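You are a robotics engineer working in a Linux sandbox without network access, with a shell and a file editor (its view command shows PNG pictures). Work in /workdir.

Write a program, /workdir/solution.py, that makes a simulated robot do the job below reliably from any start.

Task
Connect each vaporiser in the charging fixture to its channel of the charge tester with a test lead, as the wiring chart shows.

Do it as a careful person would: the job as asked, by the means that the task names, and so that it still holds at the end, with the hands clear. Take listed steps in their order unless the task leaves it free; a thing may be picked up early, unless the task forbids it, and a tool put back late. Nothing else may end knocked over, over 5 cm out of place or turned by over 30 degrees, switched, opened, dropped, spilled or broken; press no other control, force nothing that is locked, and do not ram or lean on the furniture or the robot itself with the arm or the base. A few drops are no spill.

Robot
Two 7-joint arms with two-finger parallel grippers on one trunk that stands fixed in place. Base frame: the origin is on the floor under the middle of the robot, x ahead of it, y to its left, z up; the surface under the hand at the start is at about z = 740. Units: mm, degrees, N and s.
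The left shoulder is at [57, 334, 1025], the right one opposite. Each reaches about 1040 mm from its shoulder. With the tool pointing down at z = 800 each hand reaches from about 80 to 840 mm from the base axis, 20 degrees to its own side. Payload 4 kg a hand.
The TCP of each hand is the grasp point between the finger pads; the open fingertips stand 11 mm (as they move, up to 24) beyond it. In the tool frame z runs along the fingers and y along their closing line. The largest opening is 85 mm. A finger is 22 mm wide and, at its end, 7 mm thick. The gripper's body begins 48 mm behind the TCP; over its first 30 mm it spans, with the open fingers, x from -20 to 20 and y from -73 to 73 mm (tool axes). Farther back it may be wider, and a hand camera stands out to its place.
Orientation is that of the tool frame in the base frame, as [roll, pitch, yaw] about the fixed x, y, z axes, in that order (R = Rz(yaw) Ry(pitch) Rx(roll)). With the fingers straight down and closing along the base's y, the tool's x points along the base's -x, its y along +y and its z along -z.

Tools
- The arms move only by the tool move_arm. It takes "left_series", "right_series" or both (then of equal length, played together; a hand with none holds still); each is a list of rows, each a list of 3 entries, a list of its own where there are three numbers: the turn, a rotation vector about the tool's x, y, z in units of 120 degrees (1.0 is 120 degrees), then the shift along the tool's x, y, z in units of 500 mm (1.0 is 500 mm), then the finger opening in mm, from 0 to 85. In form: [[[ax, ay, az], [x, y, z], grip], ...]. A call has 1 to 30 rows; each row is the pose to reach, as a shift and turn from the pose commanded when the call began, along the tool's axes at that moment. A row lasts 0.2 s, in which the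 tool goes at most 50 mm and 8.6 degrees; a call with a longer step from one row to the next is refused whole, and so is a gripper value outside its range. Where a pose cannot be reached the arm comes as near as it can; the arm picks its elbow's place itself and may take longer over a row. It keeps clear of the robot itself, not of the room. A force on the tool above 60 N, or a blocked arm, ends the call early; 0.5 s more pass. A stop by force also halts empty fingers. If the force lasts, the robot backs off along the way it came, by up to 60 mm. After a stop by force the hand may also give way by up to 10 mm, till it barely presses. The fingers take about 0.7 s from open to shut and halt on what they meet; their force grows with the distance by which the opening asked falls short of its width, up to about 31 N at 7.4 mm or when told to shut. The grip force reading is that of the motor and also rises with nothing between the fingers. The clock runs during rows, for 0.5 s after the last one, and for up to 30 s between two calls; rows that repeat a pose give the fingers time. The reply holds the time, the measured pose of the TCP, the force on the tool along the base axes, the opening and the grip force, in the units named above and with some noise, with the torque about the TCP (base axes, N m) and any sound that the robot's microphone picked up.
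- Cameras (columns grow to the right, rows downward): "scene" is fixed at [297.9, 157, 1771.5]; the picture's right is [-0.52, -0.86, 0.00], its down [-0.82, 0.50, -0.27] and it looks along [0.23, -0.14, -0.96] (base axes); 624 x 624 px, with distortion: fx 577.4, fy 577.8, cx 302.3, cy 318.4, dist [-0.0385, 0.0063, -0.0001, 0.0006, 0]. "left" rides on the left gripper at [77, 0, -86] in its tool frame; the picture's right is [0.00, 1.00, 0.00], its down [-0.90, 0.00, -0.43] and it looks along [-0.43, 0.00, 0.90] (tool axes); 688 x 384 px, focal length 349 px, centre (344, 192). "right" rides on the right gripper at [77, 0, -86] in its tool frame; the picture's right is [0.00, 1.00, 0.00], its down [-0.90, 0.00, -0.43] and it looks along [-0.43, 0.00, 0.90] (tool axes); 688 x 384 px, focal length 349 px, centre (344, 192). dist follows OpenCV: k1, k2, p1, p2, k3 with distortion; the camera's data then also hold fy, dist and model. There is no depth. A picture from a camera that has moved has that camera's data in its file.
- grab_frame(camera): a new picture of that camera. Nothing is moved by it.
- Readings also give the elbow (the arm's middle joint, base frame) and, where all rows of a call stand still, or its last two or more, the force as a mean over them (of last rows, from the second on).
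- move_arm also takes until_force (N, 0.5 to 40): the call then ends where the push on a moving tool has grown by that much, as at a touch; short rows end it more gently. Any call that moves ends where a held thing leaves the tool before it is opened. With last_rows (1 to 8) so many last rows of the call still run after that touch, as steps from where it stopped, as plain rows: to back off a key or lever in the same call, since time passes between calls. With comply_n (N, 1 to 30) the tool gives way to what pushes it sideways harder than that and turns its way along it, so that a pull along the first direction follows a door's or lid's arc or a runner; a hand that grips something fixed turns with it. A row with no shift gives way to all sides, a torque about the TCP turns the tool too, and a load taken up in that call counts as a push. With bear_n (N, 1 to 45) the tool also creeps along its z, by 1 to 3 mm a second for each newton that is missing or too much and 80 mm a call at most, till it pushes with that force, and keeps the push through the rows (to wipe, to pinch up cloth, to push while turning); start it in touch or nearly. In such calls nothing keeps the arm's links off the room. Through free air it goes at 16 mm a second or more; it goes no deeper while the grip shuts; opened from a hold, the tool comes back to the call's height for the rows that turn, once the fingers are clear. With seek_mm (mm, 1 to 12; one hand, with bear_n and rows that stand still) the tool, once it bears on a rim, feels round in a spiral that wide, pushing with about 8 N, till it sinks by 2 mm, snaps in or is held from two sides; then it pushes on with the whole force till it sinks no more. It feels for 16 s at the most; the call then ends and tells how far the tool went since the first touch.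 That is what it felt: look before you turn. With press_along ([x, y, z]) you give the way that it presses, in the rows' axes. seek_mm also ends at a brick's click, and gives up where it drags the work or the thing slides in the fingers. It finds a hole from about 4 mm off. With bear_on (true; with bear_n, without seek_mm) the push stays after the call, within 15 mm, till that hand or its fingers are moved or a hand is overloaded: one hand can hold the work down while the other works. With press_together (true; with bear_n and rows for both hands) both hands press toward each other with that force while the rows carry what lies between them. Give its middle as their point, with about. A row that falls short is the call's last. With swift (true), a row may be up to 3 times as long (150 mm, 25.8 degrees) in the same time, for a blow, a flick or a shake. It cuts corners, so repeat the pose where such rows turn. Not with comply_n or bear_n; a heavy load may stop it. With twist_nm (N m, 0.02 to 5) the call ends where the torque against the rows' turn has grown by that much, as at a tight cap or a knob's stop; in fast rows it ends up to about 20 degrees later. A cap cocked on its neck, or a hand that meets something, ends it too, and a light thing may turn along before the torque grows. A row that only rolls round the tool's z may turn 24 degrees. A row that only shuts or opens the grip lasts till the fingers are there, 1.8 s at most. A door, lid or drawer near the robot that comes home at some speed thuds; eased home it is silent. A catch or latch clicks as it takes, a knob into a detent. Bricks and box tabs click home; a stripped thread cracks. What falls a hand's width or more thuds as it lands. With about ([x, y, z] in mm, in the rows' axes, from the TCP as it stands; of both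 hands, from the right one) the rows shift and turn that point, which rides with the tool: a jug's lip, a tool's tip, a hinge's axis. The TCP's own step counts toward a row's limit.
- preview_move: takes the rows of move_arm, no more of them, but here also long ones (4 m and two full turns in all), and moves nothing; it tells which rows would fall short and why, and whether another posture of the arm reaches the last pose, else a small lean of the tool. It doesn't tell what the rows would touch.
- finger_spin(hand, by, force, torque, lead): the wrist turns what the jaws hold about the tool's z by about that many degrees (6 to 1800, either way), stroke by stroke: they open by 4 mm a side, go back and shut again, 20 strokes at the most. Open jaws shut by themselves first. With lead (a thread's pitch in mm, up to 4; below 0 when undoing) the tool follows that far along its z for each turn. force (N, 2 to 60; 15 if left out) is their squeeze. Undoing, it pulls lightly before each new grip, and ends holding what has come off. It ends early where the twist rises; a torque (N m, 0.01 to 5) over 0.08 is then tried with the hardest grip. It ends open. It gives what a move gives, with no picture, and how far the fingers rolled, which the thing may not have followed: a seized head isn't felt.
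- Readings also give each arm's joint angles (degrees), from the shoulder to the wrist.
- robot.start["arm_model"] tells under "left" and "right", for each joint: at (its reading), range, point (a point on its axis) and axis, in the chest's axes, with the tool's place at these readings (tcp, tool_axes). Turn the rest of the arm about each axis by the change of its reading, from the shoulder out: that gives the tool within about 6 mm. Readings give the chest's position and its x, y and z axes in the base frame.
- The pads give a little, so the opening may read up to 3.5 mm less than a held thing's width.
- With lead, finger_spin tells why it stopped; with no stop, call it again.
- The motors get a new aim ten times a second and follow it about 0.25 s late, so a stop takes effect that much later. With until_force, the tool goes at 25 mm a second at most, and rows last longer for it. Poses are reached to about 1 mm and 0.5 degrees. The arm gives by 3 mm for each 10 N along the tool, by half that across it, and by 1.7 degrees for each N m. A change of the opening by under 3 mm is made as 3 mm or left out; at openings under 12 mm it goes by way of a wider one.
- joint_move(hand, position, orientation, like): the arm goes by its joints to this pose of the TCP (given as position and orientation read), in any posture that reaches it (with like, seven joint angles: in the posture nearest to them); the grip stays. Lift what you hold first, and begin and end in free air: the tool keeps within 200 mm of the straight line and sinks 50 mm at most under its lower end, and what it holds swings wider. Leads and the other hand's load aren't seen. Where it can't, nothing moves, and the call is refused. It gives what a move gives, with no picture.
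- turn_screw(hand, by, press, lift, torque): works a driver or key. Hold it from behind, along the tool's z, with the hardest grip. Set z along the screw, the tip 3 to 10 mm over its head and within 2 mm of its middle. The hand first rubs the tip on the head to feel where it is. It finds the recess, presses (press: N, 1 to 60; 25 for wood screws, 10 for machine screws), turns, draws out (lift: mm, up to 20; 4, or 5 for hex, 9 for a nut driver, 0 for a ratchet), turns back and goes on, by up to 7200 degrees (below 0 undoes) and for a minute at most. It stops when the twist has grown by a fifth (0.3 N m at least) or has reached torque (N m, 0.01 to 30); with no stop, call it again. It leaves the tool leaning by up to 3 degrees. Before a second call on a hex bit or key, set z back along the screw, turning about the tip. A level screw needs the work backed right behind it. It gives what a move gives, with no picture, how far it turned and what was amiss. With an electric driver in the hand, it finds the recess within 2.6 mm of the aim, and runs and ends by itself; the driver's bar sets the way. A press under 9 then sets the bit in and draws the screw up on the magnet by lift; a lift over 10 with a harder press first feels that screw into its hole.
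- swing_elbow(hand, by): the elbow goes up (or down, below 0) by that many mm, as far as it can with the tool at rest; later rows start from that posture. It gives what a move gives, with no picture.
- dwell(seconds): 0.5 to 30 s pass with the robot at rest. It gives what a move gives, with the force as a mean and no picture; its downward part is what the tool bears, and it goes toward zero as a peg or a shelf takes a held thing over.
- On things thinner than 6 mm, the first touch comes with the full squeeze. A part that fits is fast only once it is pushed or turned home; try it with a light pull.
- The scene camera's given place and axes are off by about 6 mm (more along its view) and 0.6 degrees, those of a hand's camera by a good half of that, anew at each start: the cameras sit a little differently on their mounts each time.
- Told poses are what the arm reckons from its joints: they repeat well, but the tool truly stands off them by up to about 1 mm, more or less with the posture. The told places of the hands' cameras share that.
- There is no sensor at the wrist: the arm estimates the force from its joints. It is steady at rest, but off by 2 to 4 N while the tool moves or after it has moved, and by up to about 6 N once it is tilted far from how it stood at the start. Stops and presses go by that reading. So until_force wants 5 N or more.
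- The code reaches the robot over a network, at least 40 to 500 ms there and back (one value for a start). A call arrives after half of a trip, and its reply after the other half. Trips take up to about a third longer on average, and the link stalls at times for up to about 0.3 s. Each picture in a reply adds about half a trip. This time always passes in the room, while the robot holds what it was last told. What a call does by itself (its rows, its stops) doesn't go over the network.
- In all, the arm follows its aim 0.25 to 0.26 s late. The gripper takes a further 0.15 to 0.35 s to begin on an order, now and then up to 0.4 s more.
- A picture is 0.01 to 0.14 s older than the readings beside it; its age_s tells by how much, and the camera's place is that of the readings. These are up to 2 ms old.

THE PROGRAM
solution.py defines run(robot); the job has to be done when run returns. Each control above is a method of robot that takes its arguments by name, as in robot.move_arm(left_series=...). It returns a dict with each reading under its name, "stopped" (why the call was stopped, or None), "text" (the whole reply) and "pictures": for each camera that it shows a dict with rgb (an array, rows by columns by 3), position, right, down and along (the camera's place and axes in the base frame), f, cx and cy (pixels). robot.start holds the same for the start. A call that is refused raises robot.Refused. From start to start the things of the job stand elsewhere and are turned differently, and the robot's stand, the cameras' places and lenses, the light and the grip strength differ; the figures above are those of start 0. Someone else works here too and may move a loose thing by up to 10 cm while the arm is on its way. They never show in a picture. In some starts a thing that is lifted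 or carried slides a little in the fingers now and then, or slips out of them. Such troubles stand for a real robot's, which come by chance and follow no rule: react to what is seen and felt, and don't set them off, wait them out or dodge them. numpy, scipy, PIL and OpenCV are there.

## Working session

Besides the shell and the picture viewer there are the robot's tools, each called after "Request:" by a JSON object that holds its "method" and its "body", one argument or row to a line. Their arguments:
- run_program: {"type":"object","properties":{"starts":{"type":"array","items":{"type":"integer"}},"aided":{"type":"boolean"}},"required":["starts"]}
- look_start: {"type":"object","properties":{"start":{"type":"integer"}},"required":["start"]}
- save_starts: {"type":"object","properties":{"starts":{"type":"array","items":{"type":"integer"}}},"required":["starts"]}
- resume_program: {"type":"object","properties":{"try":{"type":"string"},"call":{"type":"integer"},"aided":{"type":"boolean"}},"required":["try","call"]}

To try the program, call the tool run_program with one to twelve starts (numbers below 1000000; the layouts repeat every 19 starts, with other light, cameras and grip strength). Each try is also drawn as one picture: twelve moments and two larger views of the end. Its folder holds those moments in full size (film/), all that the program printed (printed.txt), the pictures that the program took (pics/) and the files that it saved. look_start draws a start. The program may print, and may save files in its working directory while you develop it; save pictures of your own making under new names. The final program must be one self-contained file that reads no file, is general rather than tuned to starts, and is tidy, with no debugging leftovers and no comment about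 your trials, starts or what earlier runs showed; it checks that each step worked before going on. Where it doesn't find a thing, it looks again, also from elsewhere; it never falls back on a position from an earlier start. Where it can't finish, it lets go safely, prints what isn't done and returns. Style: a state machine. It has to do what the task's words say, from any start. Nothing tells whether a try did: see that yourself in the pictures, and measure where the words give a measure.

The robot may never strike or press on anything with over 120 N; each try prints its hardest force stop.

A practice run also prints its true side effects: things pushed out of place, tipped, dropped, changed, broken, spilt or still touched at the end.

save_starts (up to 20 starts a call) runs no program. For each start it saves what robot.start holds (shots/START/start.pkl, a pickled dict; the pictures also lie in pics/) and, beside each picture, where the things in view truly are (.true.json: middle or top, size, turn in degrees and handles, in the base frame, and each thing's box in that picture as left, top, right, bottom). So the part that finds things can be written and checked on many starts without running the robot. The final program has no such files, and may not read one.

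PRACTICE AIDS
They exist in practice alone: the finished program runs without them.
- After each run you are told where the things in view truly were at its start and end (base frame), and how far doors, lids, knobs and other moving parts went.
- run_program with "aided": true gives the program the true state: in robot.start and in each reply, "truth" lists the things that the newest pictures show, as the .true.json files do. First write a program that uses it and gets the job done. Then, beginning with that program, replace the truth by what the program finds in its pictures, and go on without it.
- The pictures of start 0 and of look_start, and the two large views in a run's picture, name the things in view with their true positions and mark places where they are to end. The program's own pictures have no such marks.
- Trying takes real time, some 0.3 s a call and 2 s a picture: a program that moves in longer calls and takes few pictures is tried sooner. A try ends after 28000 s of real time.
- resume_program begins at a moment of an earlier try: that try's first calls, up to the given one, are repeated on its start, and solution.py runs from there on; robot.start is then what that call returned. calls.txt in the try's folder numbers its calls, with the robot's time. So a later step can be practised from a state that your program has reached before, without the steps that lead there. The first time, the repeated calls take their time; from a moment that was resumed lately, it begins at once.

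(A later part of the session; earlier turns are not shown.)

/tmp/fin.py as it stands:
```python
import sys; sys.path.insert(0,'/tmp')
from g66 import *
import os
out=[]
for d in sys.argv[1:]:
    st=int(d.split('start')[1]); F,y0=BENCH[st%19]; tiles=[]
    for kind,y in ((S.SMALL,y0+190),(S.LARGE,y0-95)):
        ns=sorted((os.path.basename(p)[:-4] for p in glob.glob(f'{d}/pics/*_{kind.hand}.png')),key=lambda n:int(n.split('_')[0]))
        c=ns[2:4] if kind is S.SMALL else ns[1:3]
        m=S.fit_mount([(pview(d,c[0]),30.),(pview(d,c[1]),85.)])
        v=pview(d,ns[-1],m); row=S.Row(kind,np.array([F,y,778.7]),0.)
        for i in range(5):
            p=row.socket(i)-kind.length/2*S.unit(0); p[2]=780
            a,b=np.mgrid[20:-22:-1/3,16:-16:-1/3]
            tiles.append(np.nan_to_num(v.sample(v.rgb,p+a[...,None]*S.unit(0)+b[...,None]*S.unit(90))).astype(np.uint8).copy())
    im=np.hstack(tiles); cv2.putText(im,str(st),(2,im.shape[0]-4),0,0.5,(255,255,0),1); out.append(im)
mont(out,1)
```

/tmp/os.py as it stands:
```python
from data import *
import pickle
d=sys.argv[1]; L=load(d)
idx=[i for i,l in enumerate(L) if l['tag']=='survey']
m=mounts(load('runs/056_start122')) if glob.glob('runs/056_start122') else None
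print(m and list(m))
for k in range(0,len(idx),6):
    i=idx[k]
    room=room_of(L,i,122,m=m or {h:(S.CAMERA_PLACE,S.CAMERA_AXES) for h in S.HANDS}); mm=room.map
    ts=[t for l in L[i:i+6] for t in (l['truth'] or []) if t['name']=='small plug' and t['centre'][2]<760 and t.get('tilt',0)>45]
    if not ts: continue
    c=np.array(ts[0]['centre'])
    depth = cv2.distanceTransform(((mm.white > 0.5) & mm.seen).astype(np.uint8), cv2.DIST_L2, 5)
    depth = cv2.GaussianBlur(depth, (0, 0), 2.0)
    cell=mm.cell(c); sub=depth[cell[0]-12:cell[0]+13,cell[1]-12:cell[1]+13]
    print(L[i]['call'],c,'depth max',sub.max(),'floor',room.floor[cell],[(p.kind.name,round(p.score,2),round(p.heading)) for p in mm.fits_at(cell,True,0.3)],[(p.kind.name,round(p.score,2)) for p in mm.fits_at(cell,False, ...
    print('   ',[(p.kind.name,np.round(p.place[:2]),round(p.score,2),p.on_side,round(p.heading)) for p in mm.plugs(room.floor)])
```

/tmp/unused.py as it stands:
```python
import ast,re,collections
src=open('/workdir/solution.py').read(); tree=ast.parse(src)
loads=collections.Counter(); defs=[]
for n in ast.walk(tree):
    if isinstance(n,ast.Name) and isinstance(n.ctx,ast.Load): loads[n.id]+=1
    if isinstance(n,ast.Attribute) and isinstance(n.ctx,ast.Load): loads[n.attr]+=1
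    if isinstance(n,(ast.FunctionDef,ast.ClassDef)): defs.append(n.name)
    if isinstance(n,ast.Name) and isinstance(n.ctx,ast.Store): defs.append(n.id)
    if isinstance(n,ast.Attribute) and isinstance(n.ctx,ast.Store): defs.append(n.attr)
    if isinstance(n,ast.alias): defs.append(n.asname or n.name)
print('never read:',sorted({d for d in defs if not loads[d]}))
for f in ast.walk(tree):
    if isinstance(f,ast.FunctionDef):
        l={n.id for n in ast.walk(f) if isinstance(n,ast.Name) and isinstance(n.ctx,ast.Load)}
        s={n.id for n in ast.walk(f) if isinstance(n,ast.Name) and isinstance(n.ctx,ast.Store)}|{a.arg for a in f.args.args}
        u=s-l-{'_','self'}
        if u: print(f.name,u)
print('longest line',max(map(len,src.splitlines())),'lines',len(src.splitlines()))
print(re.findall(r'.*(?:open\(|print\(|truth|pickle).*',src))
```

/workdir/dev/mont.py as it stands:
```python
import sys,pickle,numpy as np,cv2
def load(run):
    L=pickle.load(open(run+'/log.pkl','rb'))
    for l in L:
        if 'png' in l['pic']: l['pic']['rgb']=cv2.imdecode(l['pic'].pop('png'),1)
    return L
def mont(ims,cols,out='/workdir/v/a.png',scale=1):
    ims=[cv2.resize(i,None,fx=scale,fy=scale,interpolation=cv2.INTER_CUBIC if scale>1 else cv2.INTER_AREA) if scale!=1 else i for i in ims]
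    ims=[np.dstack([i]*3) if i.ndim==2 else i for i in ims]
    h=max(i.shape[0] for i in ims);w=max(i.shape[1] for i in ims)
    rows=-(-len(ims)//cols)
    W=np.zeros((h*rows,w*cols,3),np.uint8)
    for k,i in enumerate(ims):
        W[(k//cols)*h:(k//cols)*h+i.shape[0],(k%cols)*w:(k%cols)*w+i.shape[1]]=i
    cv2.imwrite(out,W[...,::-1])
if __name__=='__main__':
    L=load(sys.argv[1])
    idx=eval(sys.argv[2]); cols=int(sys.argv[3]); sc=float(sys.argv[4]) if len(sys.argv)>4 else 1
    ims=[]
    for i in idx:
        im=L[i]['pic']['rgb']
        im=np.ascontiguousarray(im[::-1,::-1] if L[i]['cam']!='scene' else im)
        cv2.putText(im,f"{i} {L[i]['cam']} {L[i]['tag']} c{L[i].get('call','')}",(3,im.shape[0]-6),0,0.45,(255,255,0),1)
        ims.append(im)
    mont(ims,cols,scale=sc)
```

View /workdir/v/a.png

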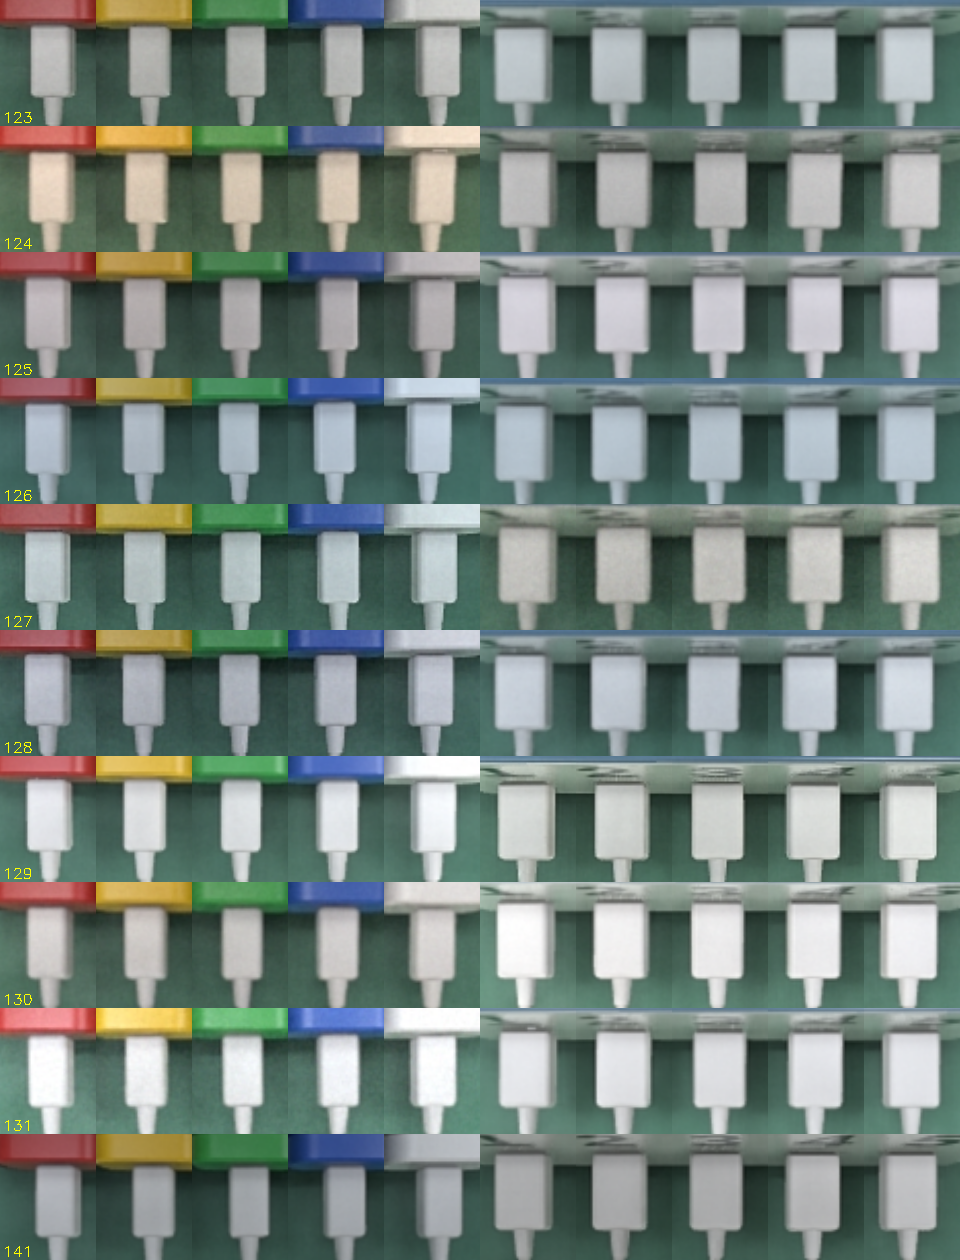

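Request:
{"method": "run_program", "body": {
  "starts": [122,132,133,134,135,136,137,138,139,140,160]
}}

```text
start 122: the program ran to its end; ended at 377 s after 285 calls; force stops 0; side effects: none; picture: runs/066_start122/film.png
truly, at the start (base frame, mm): test lead middle [451.0, 70.0, 742.0]; small plug middle [459.0, 297.0, 746.0], turned -7.0 degrees; large plug middle [448.0, -159.0, 744.0], turned 179.0 degrees; test lead middle [403.0, 103.0, 742.0]; small plug middle [399.0, 332.0, 744.0], turned 1.0 degrees; large plug middle [408.0, -128.0, 744.0], turned -179.0 degrees; test lead middle [533.0, 66.0, 742.0]; small plug middle [562.0, 293.0, 744.0], turned -7.0 degrees; large plug middle [506.0, -163.0, 744.0], turned 173.0 degrees; test lead middle [463.0, 141.0, 743.0]; small plug middle [468.0, 368.0, 744.0], turned -1.0 degrees; large plug middle [464.0, -89.0, 745.0], turned -177.0 degrees; test lead middle [567.0, 166.0, 742.0]; small plug middle [577.0, 395.0, 744.0], turned -3.0 degrees; large plug middle [554.0, -64.0, 744.0], turned 177.0 degrees; pink vaporiser middle [592.0, -265.0, 795.0], turned -96.0 degrees
truly, at the end (base frame, mm): test lead middle [490.0, 218.0, 756.0]; small plug middle [594.0, 338.0, 780.0], turned -90.0 degrees; large plug middle [594.0, 89.0, 780.0], turned -90.0 degrees; test lead middle [511.0, 221.0, 763.0]; small plug middle [594.0, 386.0, 780.0], turned -90.0 degrees; large plug middle [594.0, 47.0, 780.0], turned -90.0 degrees; test lead middle [485.0, 112.0, 754.0]; small plug middle [594.0, 194.0, 780.0], turned -90.0 degrees; large plug middle [594.0, 5.0, 780.0], turned -90.0 degrees; test lead middle [510.0, 129.0, 762.0]; small plug middle [594.0, 290.0, 780.0], turned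 -90.0 degrees; large plug middle [594.0, -37.0, 780.0], turned -90.0 degrees; test lead middle [507.0, 83.0, 758.0]; small plug middle [594.0, 242.0, 780.0], turned -90.0 degrees; large plug middle [594.0, -79.0, 780.0], turned -90.0 degrees; pink vaporiser middle [592.0, -265.0, 795.0], turned -96.0 degrees

start 132: the program ran to its end; ended at 407 s after 315 calls; force stops 0; side effects: none; picture: runs/066_start132/film.png
truly, at the start (base frame, mm): test lead middle [420.0, 30.0, 742.0]; small plug middle [422.0, 259.0, 744.0], turned -1.0 degrees; large plug middle [417.0, -200.0, 744.0], turned 179.0 degrees; test lead middle [586.0, -124.0, 749.0]; small plug middle [667.0, 76.0, 794.0], turned -33.0 degrees; large plug middle [538.0, -348.0, 744.0], turned 173.0 degrees; test lead middle [466.0, -64.0, 742.0]; small plug middle [480.0, 164.0, 744.0], turned -3.0 degrees; large plug middle [454.0, -295.0, 744.0], turned 177.0 degrees; test lead middle [566.0, -68.0, 743.0]; small plug middle [551.0, 158.0, 744.0], turned 4.0 degrees; large plug middle [589.0, -294.0, 744.0], turned 179.0 degrees; test lead middle [617.0, 30.0, 742.0]; small plug middle [629.0, 259.0, 744.0], turned -2.0 degrees; large plug middle [606.0, -200.0, 744.0], turned 178.0 degrees; pink vaporiser middle [642.0, -415.0, 795.0], turned -96.0 degrees
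truly, at the end (base frame, mm): test lead middle [563.0, 71.0, 766.0]; small plug middle [644.0, 236.0, 780.0], turned -90.0 degrees; large plug middle [644.0, -103.0, 780.0], turned -90.0 degrees; test lead middle [541.0, -69.0, 762.0]; small plug middle [644.0, 44.0, 780.0], turned -90.0 degrees; large plug middle [644.0, -145.0, 780.0], turned -90.0 degrees; test lead middle [541.0, 66.0, 756.0]; small plug middle [644.0, 188.0, 780.0], turned -90.0 degrees; large plug middle [644.0, -61.0, 780.0], turned -90.0 degrees; test lead middle [562.0, -22.0, 757.0]; small plug middle [644.0, 140.0, 780.0], turned -90.0 degrees; large plug middle [644.0, -187.0, 780.0], turned -90.0 degrees; test lead middle [559.0, -64.0, 757.0]; small plug middle [644.0, 92.0, 780.0], turned -90.0 degrees; large plug middle [644.0, -229.0, 780.0], turned -90.0 degrees; pink vaporiser middle [642.0, -415.0, 795.0], turned -96.0 degrees

start 133: the program ran to its end; ended at 353 s after 245 calls; force stops 0; side effects: none; picture: runs/066_start133/film.png
truly, at the start (base frame, mm): test lead middle [401.0, -39.0, 742.0]; small plug middle [362.0, 185.0, 744.0], turned 5.0 degrees; large plug middle [435.0, -266.0, 744.0], turned -171.0 degrees; test lead middle [374.0, -27.0, 743.0]; small plug middle [403.0, 200.0, 744.0], turned 0.0 degrees; large plug middle [357.0, -256.0, 744.0], turned 174.0 degrees; test lead middle [454.0, -14.0, 742.0]; small plug middle [437.0, 214.0, 744.0], turned 4.0 degrees; large plug middle [473.0, -244.0, 744.0], turned -176.0 degrees; test lead middle [505.0, 62.0, 742.0]; small plug middle [504.0, 291.0, 744.0], turned 0.0 degrees; large plug middle [506.0, -169.0, 744.0], turned -180.0 degrees; test lead middle [538.0,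 -1.0, 742.0]; small plug middle [556.0, 227.0, 744.0], turned -5.0 degrees; large plug middle [519.0, -231.0, 744.0], turned 175.0 degrees; pink vaporiser middle [592.0, -365.0, 795.0], turned -96.0 degrees
truly, at the end (base frame, mm): test lead middle [490.0, 118.0, 757.0]; small plug middle [594.0, 238.0, 780.0], turned -90.0 degrees; large plug middle [594.0, -11.0, 780.0], turned -90.0 degrees; test lead middle [513.0, 119.0, 758.0]; small plug middle [594.0, 286.0, 780.0], turned -89.0 degrees; large plug middle [594.0, -53.0, 780.0], turned -90.0 degrees; test lead middle [510.0, 31.0, 760.0]; small plug middle [594.0, 190.0, 780.0], turned -90.0 degrees; large plug middle [594.0, -137.0, 780.0], turned -90.0 degrees; test lead middle [508.0, -16.0, 758.0]; small plug middle [594.0, 142.0, 780.0], turned -89.0 degrees; large plug middle [594.0, -179.0, 780.0], turned -90.0 degrees; test lead middle [483.0, -1.0, 753.0]; small plug middle [594.0, 94.0, 780.0], turned -90.0 degrees; large plug middle [594.0, -95.0, 780.0], turned -90.0 degrees; pink vaporiser middle [592.0, -365.0, 795.0], turned -96.0 degrees

start 134: the program ran to its end; ended at 420 s after 281 calls; force stops 0; side effects: none; picture: runs/066_start134/film.png
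truly, at the start (base frame, mm): test lead middle [254.0, 26.0, 742.0]; small plug middle [273.0, 254.0, 744.0], turned -5.0 degrees; large plug middle [236.0, -204.0, 744.0], turned 175.0 degrees; test lead middle [340.0, -35.0, 742.0]; small plug middle [372.0, 191.0, 744.0], turned -5.0 degrees; large plug middle [310.0, -263.0, 744.0], turned 172.0 degrees; test lead middle [348.0, -53.0, 743.0]; small plug middle [324.0, 170.0, 744.0], turned -7.0 degrees; large plug middle [421.0, -272.0, 745.0], turned -166.0 degrees; test lead middle [413.0, 49.0, 743.0]; small plug middle [471.0, 269.0, 744.0], turned -12.0 degrees; large plug middle [346.0, -171.0, 745.0], turned 163.0 degrees; test lead middle [423.0, -47.0, 742.0]; small plug middle [478.0, 175.0, 744.0], turned -14.0 degrees; large plug middle [369.0, -271.0, 744.0], turned 172.0 degrees; pink vaporiser middle [492.0, -365.0, 795.0], turned -96.0 degrees
truly, at the end (base frame, mm): test lead middle [414.0, 121.0, 765.0]; small plug middle [494.0, 286.0, 780.0], turned -90.0 degrees; large plug middle [494.0, -53.0, 780.0], turned -90.0 degrees; test lead middle [391.0, 117.0, 756.0]; small plug middle [494.0, 238.0, 780.0], turned -90.0 degrees; large plug middle [494.0, -11.0, 780.0], turned -90.0 degrees; test lead middle [409.0, 24.0, 759.0]; small plug middle [494.0, 190.0, 780.0], turned -89.0 degrees; large plug middle [494.0, -137.0, 780.0], turned -90.0 degrees; test lead middle [384.0, -5.0, 753.0]; small plug middle [494.0, 94.0, 780.0], turned -90.0 degrees; large plug middle [494.0, -95.0, 780.0], turned -90.0 degrees; test lead middle [409.0, -13.0, 759.0]; small plug middle [494.0, 142.0, 780.0], turned -89.0 degrees; large plug middle [494.0, -179.0, 780.0], turned -91.0 degrees;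 pink vaporiser middle [492.0, -365.0, 795.0], turned -96.0 degrees

start 135: the program ran to its end; ended at 362 s after 262 calls; force stops 0; side effects: none; picture: runs/066_start135/film.png
truly, at the start (base frame, mm): test lead middle [308.0, -151.0, 742.0]; small plug middle [276.0, 76.0, 744.0], turned 8.0 degrees; large plug middle [341.0, -379.0, 744.0], turned -172.0 degrees; test lead middle [386.0, -156.0, 742.0]; small plug middle [341.0, 68.0, 744.0], turned 12.0 degrees; large plug middle [430.0, -382.0, 744.0], turned -169.0 degrees; test lead middle [366.0, -45.0, 743.0]; small plug middle [344.0, 176.0, 744.0], turned 16.0 degrees; large plug middle [383.0, -264.0, 744.0], turned -156.0 degrees; test lead middle [476.0, -119.0, 743.0]; small plug middle [485.0, 106.0, 744.0], turned 1.0 degrees; large plug middle [504.0, -342.0, 744.0], turned -163.0 degrees; test lead middle [475.0, -37.0, 742.0]; small plug middle [441.0, 187.0, 744.0], turned 2.0 degrees; large plug middle [508.0, -261.0, 744.0], turned -177.0 degrees; pink vaporiser middle [542.0, -465.0, 795.0], turned -96.0 degrees
truly, at the end (base frame, mm): test lead middle [462.0, 20.0, 762.0]; small plug middle [544.0, 186.0, 780.0], turned -90.0 degrees; large plug middle [544.0, -153.0, 780.0], turned -90.0 degrees; test lead middle [459.0, -66.0, 759.0]; small plug middle [544.0, 90.0, 780.0], turned -89.0 degrees; large plug middle [544.0, -236.0, 780.0], turned -91.0 degrees; test lead middle [452.0, -8.0, 754.0]; small plug middle [544.0, 138.0, 780.0], turned -90.0 degrees; large plug middle [544.0, -111.0, 780.0], turned -90.0 degrees; test lead middle [433.0, -100.0, 753.0]; small plug middle [544.0, -6.0, 780.0], turned -90.0 degrees; large plug middle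 [544.0, -195.0, 780.0], turned -90.0 degrees; test lead middle [458.0, -118.0, 757.0]; small plug middle [544.0, 42.0, 780.0], turned -89.0 degrees; large plug middle [544.0, -279.0, 780.0], turned -90.0 degrees; pink vaporiser middle [542.0, -465.0, 795.0], turned -96.0 degrees

start 136: the program ran to its end; ended at 489 s after 329 calls; force stops 0; side effects: none; picture: runs/066_start136/film.png
truly, at the start (base frame, mm): test lead middle [385.0, -6.0, 742.0]; small plug middle [382.0, 223.0, 744.0], turned 1.0 degrees; large plug middle [389.0, -237.0, 744.0], turned -179.0 degrees; test lead middle [448.0, -56.0, 742.0]; small plug middle [451.0, 173.0, 744.0], turned -1.0 degrees; large plug middle [446.0, -287.0, 744.0], turned 179.0 degrees; test lead middle [486.0, -19.0, 742.0]; small plug middle [487.0, 209.0, 744.0], turned 0.0 degrees; large plug middle [486.0, -250.0, 744.0], turned 180.0 degrees; test lead middle [552.0, -115.0, 742.0]; small plug middle [536.0, 113.0, 744.0], turned 4.0 degrees; large plug middle [568.0, -345.0, 744.0], turned -176.0 degrees; test lead middle [628.0, -103.0, 742.0]; small plug middle [617.0, 125.0, 744.0], turned 2.0 degrees; large plug middle [637.0, -334.0, 744.0], turned -178.0 degrees; pink vaporiser middle [642.0, -415.0, 795.0], turned -96.0 degrees
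truly, at the end (base frame, mm): test lead middle [561.0, 69.0, 764.0]; small plug middle [644.0, 236.0, 780.0], turned -90.0 degrees; large plug middle [644.0, -103.0, 781.0], turned -90.0 degrees; test lead middle [540.0, 66.0, 756.0]; small plug middle [644.0, 188.0, 780.0], turned -90.0 degrees; large plug middle [644.0, -61.0, 779.0], turned -90.0 degrees; test lead middle [560.0, -19.0, 760.0]; small plug middle [644.0, 140.0, 780.0], turned -90.0 degrees; large plug middle [644.0, -186.0, 780.0], turned -90.0 degrees; test lead middle [559.0, -65.0, 758.0]; small plug middle [644.0, 92.0, 780.0], turned -90.0 degrees; large plug middle [644.0, -229.0, 780.0], turned -90.0 degrees; test lead middle [533.0, -53.0, 753.0]; small plug middle [644.0, 44.0, 780.0], turned -90.0 degrees; large plug middle [644.0, -145.0, 780.0], turned -90.0 degrees; pink vaporiser middle [642.0, -415.0, 795.0], turned -96.0 degrees

start 137: the program ran to its end; ended at 460 s after 357 calls; force stops 0; side effects: none; picture: runs/066_start137/film.png
truly, at the start (base frame, mm): test lead middle [352.0, -7.0, 742.0]; small plug middle [343.0, 221.0, 744.0], turned 2.0 degrees; large plug middle [361.0, -238.0, 744.0], turned -178.0 degrees; test lead middle [397.0, -16.0, 742.0]; small plug middle [392.0, 213.0, 744.0], turned 2.0 degrees; large plug middle [404.0, -247.0, 744.0], turned -179.0 degrees; test lead middle [443.0, 17.0, 742.0]; small plug middle [433.0, 245.0, 744.0], turned 3.0 degrees; large plug middle [456.0, -214.0, 744.0], turned -177.0 degrees; test lead middle [590.0, -98.0, 742.0]; small plug middle [583.0, 130.0, 746.0], turned 7.0 degrees; large plug middle [592.0, -329.0, 744.0], turned -177.0 degrees; test lead middle [572.0,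 -23.0, 742.0]; small plug middle [571.0, 205.0, 744.0], turned 1.0 degrees; large plug middle [570.0, -253.0, 744.0], turned 179.0 degrees; folded work shirt middle [616.0, 508.0, 769.0], turned -89.0 degrees
truly, at the end (base frame, mm): test lead middle [512.0, 71.0, 765.0]; small plug middle [594.0, 236.0, 780.0], turned -89.0 degrees; large plug middle [594.0, -103.0, 780.0], turned -90.0 degrees; test lead middle [491.0, 68.0, 756.0]; small plug middle [594.0, 188.0, 780.0], turned -90.0 degrees; large plug middle [594.0, -61.0, 780.0], turned -90.0 degrees; test lead middle [510.0, -20.0, 760.0]; small plug middle [594.0, 140.0, 780.0], turned -89.0 degrees; large plug middle [594.0, -187.0, 780.0], turned -90.0 degrees; test lead middle [483.0, -53.0, 753.0]; small plug middle [594.0, 44.0, 780.0], turned -90.0 degrees; large plug middle [594.0, -145.0, 780.0], turned -90.0 degrees; test lead middle [507.0, -68.0, 758.0]; small plug middle [594.0, 92.0, 780.0], turned -89.0 degrees; large plug middle [594.0, -229.0, 780.0], turned -90.0 degrees; pink vaporiser middle [592.0, -415.0, 795.0], turned -96.0 degrees

start 138: the program ran to its end; ended at 341 s after 272 calls; force stops 0; side effects: none; picture: runs/066_start138/film.png
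truly, at the start (base frame, mm): test lead middle [324.0, -125.0, 744.0]; small plug middle [336.0, 97.0, 745.0], turned -18.0 degrees; large plug middle [333.0, -352.0, 744.0], turned -177.0 degrees; test lead middle [302.0, -34.0, 742.0]; small plug middle [298.0, 194.0, 744.0], turned 1.0 degrees; large plug middle [307.0, -265.0, 744.0], turned -179.0 degrees; test lead middle [334.0, -46.0, 743.0]; small plug middle [328.0, 181.0, 744.0], turned 1.0 degrees; large plug middle [344.0, -275.0, 745.0], turned -177.0 degrees; test lead middle [368.0, -25.0, 742.0]; small plug middle [362.0, 204.0, 744.0], turned 2.0 degrees; large plug middle [374.0, -256.0, 744.0], turned -178.0 degrees; test lead middle [456.0, -23.0, 742.0]; small plug middle [474.0, 205.0, 744.0], turned -5.0 degrees; large plug middle [437.0, -253.0, 744.0], turned 175.0 degrees; wiring chart middle [737.0, -11.0, 873.0], turned -84.0 degrees
truly, at the end (base frame, mm): test lead middle [390.0, 18.0, 756.0]; small plug middle [494.0, 138.0, 780.0], turned -90.0 degrees; large plug middle [494.0, -111.0, 780.0], turned -90.0 degrees; test lead middle [411.0, 21.0, 764.0]; small plug middle [494.0, 186.0, 780.0], turned -89.0 degrees; large plug middle [494.0, -153.0, 780.0], turned -90.0 degrees; test lead middle [411.0, -68.0, 761.0]; small plug middle [494.0, 90.0, 780.0], turned -90.0 degrees; large plug middle [494.0, -237.0, 780.0], turned -90.0 degrees; test lead middle [409.0, -114.0, 758.0]; small plug middle [494.0, 42.0, 780.0], turned -90.0 degrees; large plug middle [494.0, -279.0, 780.0], turned -90.0 degrees; test lead middle [387.0, -84.0, 754.0]; small plug middle [494.0, -6.0, 780.0], turned -90.0 degrees; large plug middle [494.0, -195.0, 780.0], turned -90.0 degrees;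 pink vaporiser middle [492.0, -465.0, 795.0], turned -96.0 degrees

start 139: the program ran to its end; ended at 360 s after 273 calls; force stops 0; side effects: none; picture: runs/066_start139/film.png
truly, at the start (base frame, mm): test lead middle [330.0, 94.0, 742.0]; small plug middle [329.0, 323.0, 744.0], turned 0.0 degrees; large plug middle [331.0, -137.0, 744.0], turned -180.0 degrees; test lead middle [395.0, 131.0, 742.0]; small plug middle [401.0, 360.0, 744.0], turned -1.0 degrees; large plug middle [391.0, -100.0, 744.0], turned 179.0 degrees; test lead middle [478.0, 85.0, 742.0]; small plug middle [475.0, 313.0, 744.0], turned 1.0 degrees; large plug middle [481.0, -147.0, 744.0], turned -179.0 degrees; test lead middle [540.0, 74.0, 742.0]; small plug middle [513.0, 301.0, 744.0], turned 7.0 degrees; large plug middle [568.0, -155.0, 744.0], turned -169.0 degrees; test lead middle [567.0, 146.0, 742.0]; small plug middle [563.0, 375.0, 744.0], turned 1.0 degrees; large plug middle [576.0, -85.0, 744.0], turned -174.0 degrees; pink vaporiser middle [592.0, -265.0, 795.0], turned -96.0 degrees
truly, at the end (base frame, mm): test lead middle [512.0, 221.0, 764.0]; small plug middle [594.0, 386.0, 780.0], turned -90.0 degrees; large plug middle [594.0, 47.0, 780.0], turned -90.0 degrees; test lead middle [491.0, 218.0, 756.0]; small plug middle [594.0, 338.0, 780.0], turned -90.0 degrees; large plug middle [594.0, 89.0, 780.0], turned -90.0 degrees; test lead middle [510.0, 131.0, 759.0]; small plug middle [594.0, 290.0, 780.0], turned -90.0 degrees; large plug middle [594.0, -37.0, 780.0], turned -90.0 degrees; test lead middle [483.0, 99.0, 753.0]; small plug middle [594.0, 194.0, 780.0], turned -90.0 degrees; large plug middle [594.0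, 5.0, 780.0], turned -90.0 degrees; test lead middle [508.0, 82.0, 757.0]; small plug middle [594.0, 242.0, 780.0], turned -89.0 degrees; large plug middle [594.0, -79.0, 780.0], turned -90.0 degrees; pink vaporiser middle [592.0, -265.0, 795.0], turned -96.0 degrees

start 140: the program ran to its end; ended at 424 s after 335 calls; force stops 0; side effects: none; picture: runs/066_start140/film.png
truly, at the start (base frame, mm): test lead middle [481.0, 16.0, 742.0]; small plug middle [520.0, 240.0, 744.0], turned -2.0 degrees; large plug middle [447.0, -211.0, 744.0], turned 170.0 degrees; test lead middle [503.0, -4.0, 743.0]; small plug middle [445.0, 217.0, 744.0], turned 16.0 degrees; large plug middle [562.0, -227.0, 744.0], turned -167.0 degrees; test lead middle [627.0, -18.0, 743.0]; small plug middle [646.0, 209.0, 746.0], turned -6.0 degrees; large plug middle [617.0, -249.0, 744.0], turned 177.0 degrees; test lead middle [537.0, 88.0, 743.0]; small plug middle [557.0, 316.0, 744.0], turned -5.0 degrees; large plug middle [517.0, -141.0, 745.0], turned 174.0 degrees; test lead middle [643.0, 47.0, 743.0]; small plug middle [632.0, 275.0, 744.0], turned 3.0 degrees; large plug middle [654.0, -183.0, 744.0], turned -177.0 degrees; pink vaporiser middle [642.0, -315.0, 795.0], turned -96.0 degrees
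truly, at the end (base frame, mm): test lead middle [540.0, 168.0, 757.0]; small plug middle [644.0, 288.0, 780.0], turned -90.0 degrees; large plug middle [644.0, 39.0, 780.0], turned -90.0 degrees; test lead middle [561.0, 85.0, 760.0]; small plug middle [644.0, 240.0, 780.0], turned -90.0 degrees; large plug middle [644.0, -87.0, 780.0], turned -90.0 degrees; test lead middle [535.0, 49.0, 753.0]; small plug middle [644.0, 144.0, 780.0], turned -90.0 degrees; large plug middle [644.0, -45.0, 780.0], turned -90.0 degrees; test lead middle [566.0, 166.0, 757.0]; small plug middle [644.0, 336.0, 780.0], turned -90.0 degrees; large plug middle [644.0, -3.0, 780.0], turned -90.0 degrees; test lead middle [557.0, 33.0, 758.0]; small plug middle [644.0, 192.0, 780.0], turned -89.0 degrees; large plug middle [644.0, -129.0, 780.0], turned -90.0 degrees; pink vaporiser middle [642.0, -315.0, 795.0], turned -96.0 degrees

start 160: the program ran to its end; ended at 407 s after 283 calls; force stops 0; side effects: none; picture: runs/066_start160/film.png
truly, at the start (base frame, mm): test lead middle [451.0, 70.0, 742.0]; small plug middle [459.0, 296.0, 746.0], turned -7.0 degrees; large plug middle [448.0, -159.0, 744.0], turned 179.0 degrees; test lead middle [403.0, 103.0, 742.0]; small plug middle [399.0, 332.0, 744.0], turned 1.0 degrees; large plug middle [408.0, -128.0, 744.0], turned -179.0 degrees; test lead middle [533.0, 66.0, 742.0]; small plug middle [562.0, 293.0, 744.0], turned -7.0 degrees; large plug middle [506.0, -163.0, 744.0], turned 173.0 degrees; test lead middle [463.0, 141.0, 743.0]; small plug middle [468.0, 368.0, 744.0], turned -1.0 degrees; large plug middle [464.0, -89.0, 745.0], turned -177.0 degrees; test lead middle [567.0, 166.0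, 742.0]; small plug middle [577.0, 395.0, 744.0], turned -3.0 degrees; large plug middle [554.0, -64.0, 744.0], turned 177.0 degrees; folded work shirt middle [616.0, 658.0, 769.0], turned -89.0 degrees
truly, at the end (base frame, mm): test lead middle [490.0, 218.0, 756.0]; small plug middle [594.0, 338.0, 780.0], turned -90.0 degrees; large plug middle [594.0, 89.0, 780.0], turned -90.0 degrees; test lead middle [512.0, 221.0, 764.0]; small plug middle [594.0, 386.0, 780.0], turned -90.0 degrees; large plug middle [594.0, 47.0, 780.0], turned -90.0 degrees; test lead middle [485.0, 112.0, 754.0]; small plug middle [594.0, 194.0, 780.0], turned -90.0 degrees; large plug middle [594.0, 5.0, 780.0], turned -90.0 degrees; test lead middle [510.0, 128.0, 761.0]; small plug middle [594.0, 290.0, 780.0], turned -90.0 degrees; large plug middle [594.0, -37.0, 781.0], turned -90.0 degrees; test lead middle [508.0, 82.0, 757.0]; small plug middle [594.0, 242.0, 780.0], turned -90.0 degrees; large plug middle [594.0, -79.0, 780.0], turned -90.0 degrees; pink vaporiser middle [592.0, -265.0, 795.0], turned -96.0 degrees
```

```bash
cd /workdir && cat runs/066_*/printed.txt | head; for s in 122 132 133 134 135 136 137 138 139 140 160; do echo -n "$s"; ./py /tmp/seq.py runs/066_start$s; cp v/a.png v/s$s.png; done; ./py /tmp/fin.py runs/066_*; cp v/a.png v/fin66.png
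```

```text
122 | p018rr | S024lrlrlr | I045lr | S049lrlrlr | I069lr | S072lrlrlr | p083lr | G099lrr | I122lr | S126lrlrlr | p136lr | G150lrr | I172lr | S175lrlrlr | p185lr | G201lrr | I217lr | S221lrlrlr | p230lr | G245lrr | I265lr | S268lrlrlr | p278lr | G293lrrrrrr | I320lr
132 | p018rr | S024lrlrlr | I043lr | S046lrlrlr | I065lr | S068lrlrlr | p079r | I100lr | S103lrlrlr | p114lr | G131lrllr | I157lr | S160lrlrlr | p171lr | G186lrrr | I209lr | S213lrlrlr | p222lr | G237lrr | I258lr | S261lrlrlr | p271lr | G286lrr | I305lr | S309lrlrlr | p318lr | G333lrr | I353lr
133 | p018rrr | S027lrlrlr | p038lr | G051lrr | I074lr | S077lrlrlr | p088lr | G104lrr | I127lr | S130lrlrlr | p140lr | G156lrr | I178lr | S181lrlrlr | p191lr | G210lrr | I229lr | S232lrlrlr | p242lr | G257lrrrr | I279lr
134 | p018rr | S025lrlrlr | I046lr | S050lrlrlr | I072lr | S075lrlrlr | p086lr | G103lrr | I125lr | S128lrlrlr | p138lr | G156lrr | I176lr | S179lrlrlr | p189lr | G207lrr | I225lr | S228lrlrlr | p238lr | G253lrr | I273lr | S276lrlrlr | p286lr | G301lrr | I319lr
135 | p018rr | S024lrlrlr | I043lr | S046lrlrlr | p057lr | G071lrr | I095lr | S098lrlrlr | p108lr | G121lrr | I143lr | S146lrlrlr | p156lr | G172lrr | I193lr | S196lrlrlr | p206lr | G221lrrrr | I246lr | S249lrlrlr | p259lr | G274lrrrr | I295lr
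136 | p018rr | S025lrlrlr | p036lr | G052lrlrrr | I082lr | S085lrlrlr | p096lr | G112lrr | I134lr | S138lrlrlr | p148lr | G164lrr | I185lr | S188lrlrlr | p198lr | G212lrrrr | I238lr | S241lrlrlr | p251lr | G266lrrr | I301lr | S305lrlrlr | I323lr | S326lrlrlr | p336lr | G350lrr | I370lr
137 | p018rr | S024lrlrlr | I045lrlrlrlrlrlr | S091lrlrlr | I110lrlr | S117lrlrlr | p127r | I150lr | S153lrlrlr | p163lr | G178lrlr | I202lr | S205lrlrlr | p215lr | G230lrr | I251lr | S254lrlrlr | p264lr | G279lrr | I297lr | S300lrlrlr | p310lr | G324lrr | I345lr | S348lrlrlr | p357lr | G372lrrrr | I396lr
138 | p018rr | S024lrlrlr | I045lr | S048lrlrlr | p059lr | G075lrr | I097lr | S100lrlrlr | p110lr | G127lrr | I146lr | S150lrlrlr | p160lr | G178lrr | I199lr | S202lrlrlr | p212lr | G227lrrrrrr | I254lr | S257lrlrlr | p267lr | G282lrrrrr | I306lr
139 | p018rr | S024lrlrlr | I045lr | S048lrlrlr | p059lr | G075lrr | I099lr | S102lrlrlr | p113lr | G129lrllr | I155lr | S158lrlrlr | p168lr | G182lrr | I204lr | S207lrlrlr | p216lr | G232lrr | I252lr | S256lrlrlr | p265lr | G279lrrrrrr | I307lr
140 | p017rr | S023lrlrlr | I044lrlr | S051lrlrlr | p062l | I084lrlr | S091lrlrlr | p102r | I124lr | S127lrlrlr | p137lr | G153lrrrr | I179lr | S182lrlrlr | p192lr | G210lrr | I231lr | S235lrlrlr | p244lr | G257lrlr | I280lr | S283lrlrlr | p293lr | G308lrr | I327lr | S330lrlrlr | p339lr | G354lrr | I373lr
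160 | p018rr | S024lrlrlr | I045lr | S048lrlrlr | I069lr | S073lrlrlr | p084lr | G100lrr | I123lr | S126lrlrlr | p136lr | G153lrr | I174lr | S177lrlrlr | p187lr | G203lrr | I221lr | S225lrlrlr | p234lr | G249lrr | I270lr | S273lrlrlr | p283lr | G297lrrr | I318lr
```

View /workdir/v/fin66.png

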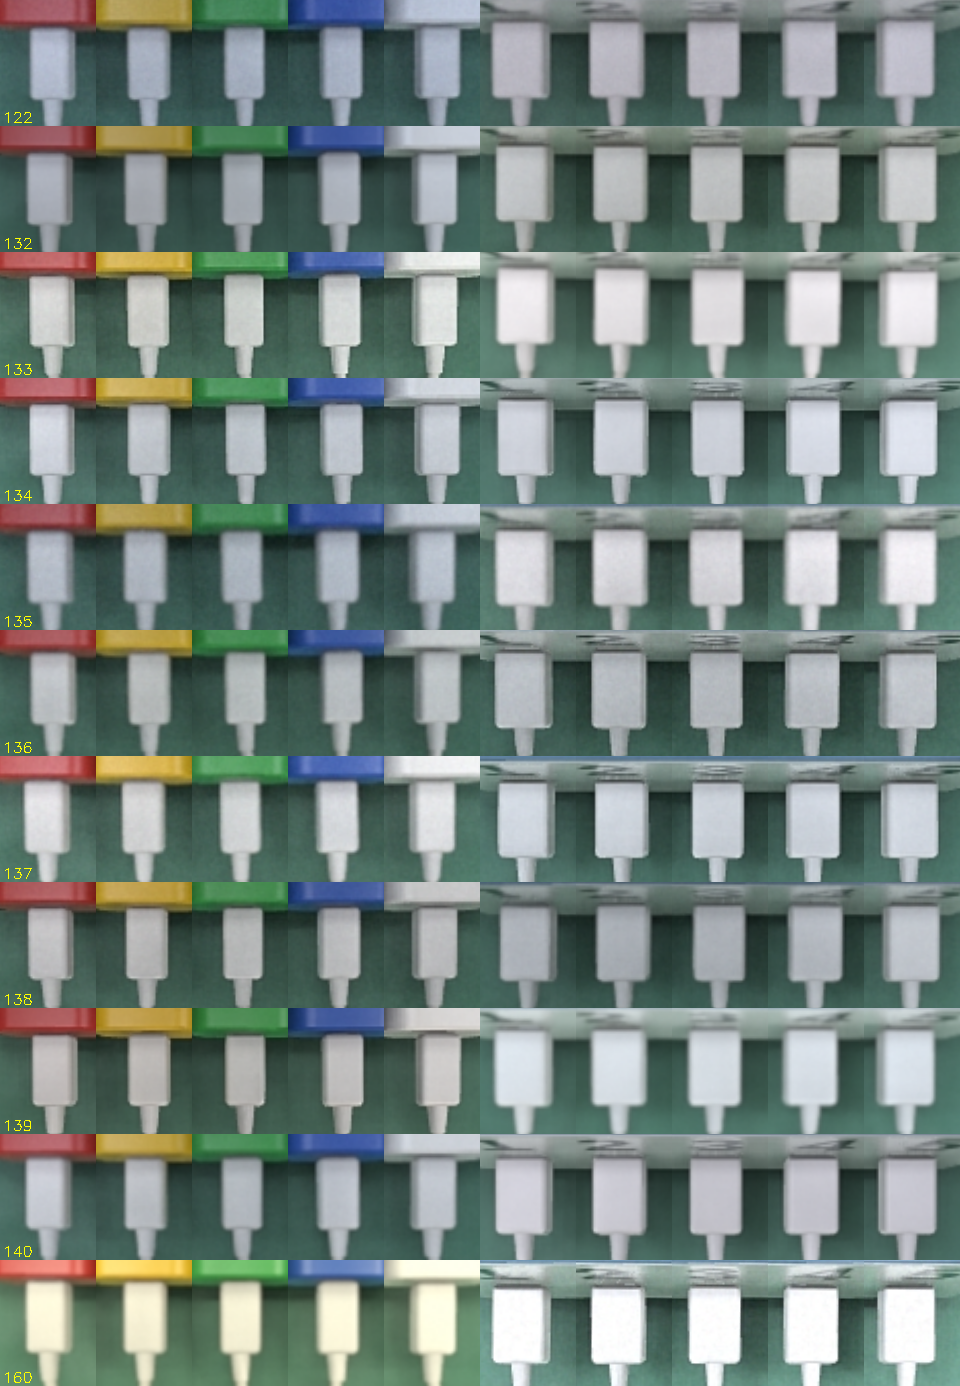

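```bash
cd /workdir && ./py /tmp/seq.py runs/066_start136 241 330 >/dev/null; cp v/a.png v/m136.png; ls runs/066_start136/pics | grep png | awk -F_ '$1>=250 && $1<=303' | tr '\n' ' '; echo; sed -n '225,262p' runs/066_start136/calls.txt | tr '\n' ';'; cat > /tmp/p136.py <<'F'
import sys,glob,os,cv2,numpy as np
from mont import mont
T=[]
for d,lo,hi in (('runs/066_start136',266,302),('runs/066_start137',45,50)):
    for p in sorted(glob.glob(d+'/pics/*.png')):
        n=os.path.basename(p)
        if lo<=int(n.split('_')[0])<=hi and 'scene' not in n:
            im=cv2.imread(p)[...,::-1].copy(); cv2.putText(im,d[-3:]+' '+n[:-4],(5,25),0,0.8,(255,255,0),2); T.append(im)
mont(T[:9],3,scale=0.7)
F
./py /tmp/p136.py
```

```text
251_left.png 252_right.png 266_left.png 267_right.png 269_right.png 271_right.png 301_left.png 302_right.png 
225 324.3 s move_arm;226 326.3 s move_arm;227 327.5 s move_arm;228 329.9 s move_arm;229 333.7 s move_arm;230 334.1 s grab_frame;231 334.6 s grab_frame;232 336.0 s move_arm;233 336.4 s grab_frame;234 338.5 s move_arm;235 338.9 s grab_frame;236 340.9 s move_arm;237 342.3 s move_arm;238 343.1 s move_arm;239 344.1 s move_arm;240 348.4 s move_arm;241 349.4 s move_arm;242 351.6 s move_arm;243 353.3 s move_arm;244 354.3 s move_arm;245 355.3 s move_arm;246 356.9 s move_arm;247 358.3 s move_arm;248 359.5 s move_arm;249 360.5 s move_arm;250 361.6 s move_arm;251 364.3 s move_arm;252 365.3 s move_arm;253 366.4 s move_arm;254 367.8 s move_arm;255 369.4 s move_arm;256 370.6 s move_arm;257 374.0 s move_arm;258 375.9 s move_arm;259 378.1 s move_arm;260 379.6 s move_arm;261 381.8 s move_arm;262 385.8 s move_arm;
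```

View /workdir/v/a.png

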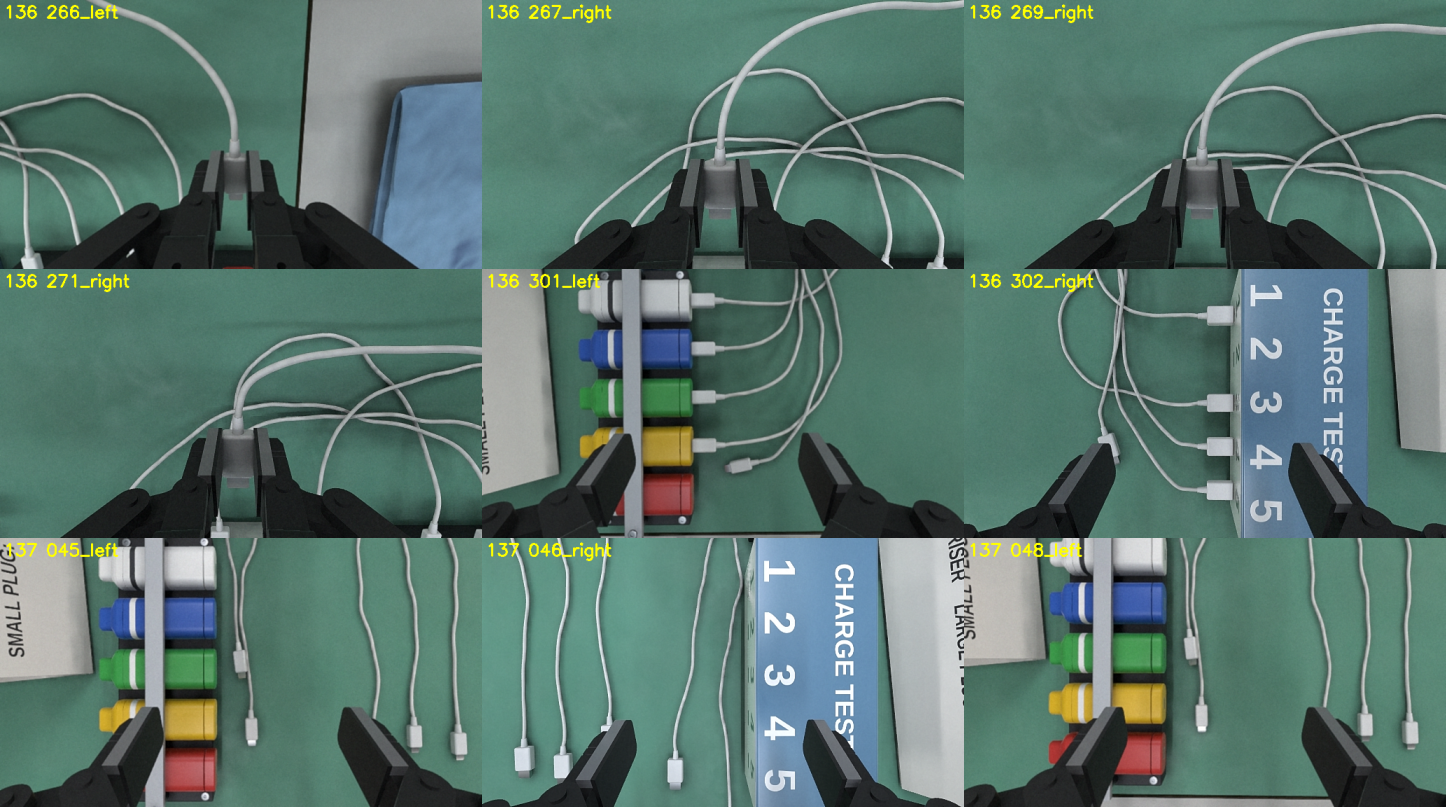

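View /workdir/v/m136.png

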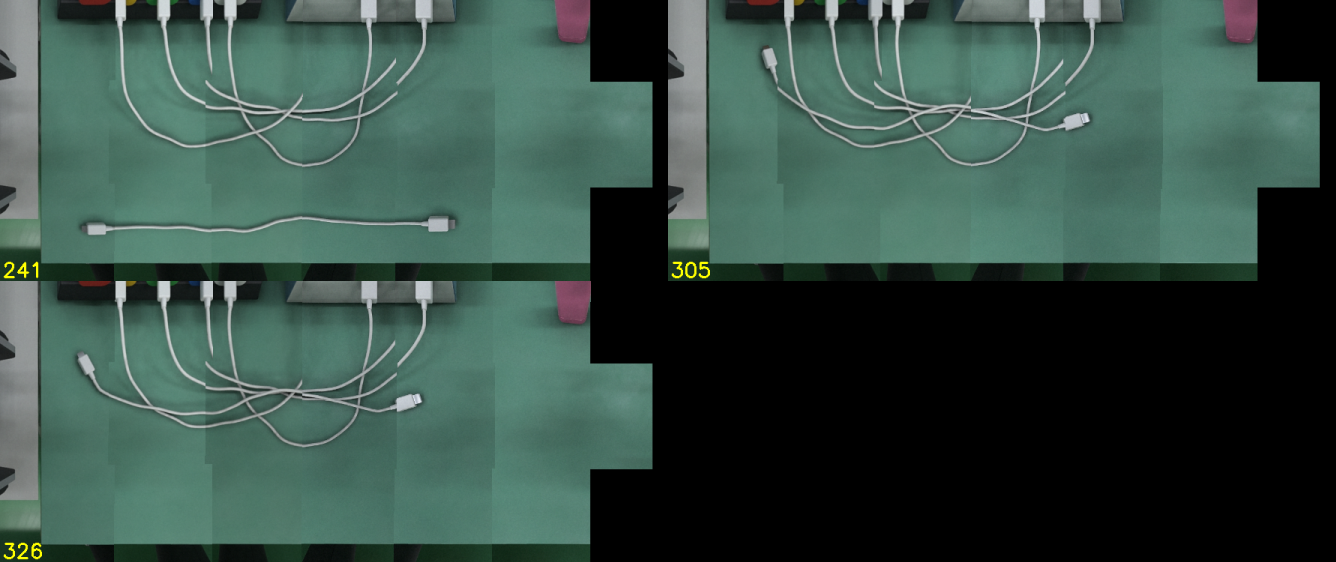

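```bash
cd /workdir && cmp solution.py dev/final_v5.py && cmp solution.py runs/066_start160/solution.py && cmp solution.py runs/065_start123/solution.py && echo same; python3 -m py_compile solution.py && python3 /tmp/unused.py; grep -nEi "open\(|pickle|truth|debug|trial|start [0-9]|todo:|imwrite|sleep" solution.py; grep -n "^import\|^from" solution.py; tail -5 solution.py
```

```text
same
never read: ['_', '__init__', '__post_init__', 'run']
longest line 137 lines 1724
['            print(f"Not done: {self.trouble}. Vaporisers not connected: {\', \'.join(names) or \'none\'}.")']
1181:                for hand in todo:
1188:            if not todo:
15:import itertools
16:import math
17:from dataclasses import dataclass, replace
19:import cv2
20:import numpy as np
21:from scipy import ndimage, optimize
22:from scipy.spatial.transform import Rotation
        return None


def run(robot):
    Job(robot).work()
```

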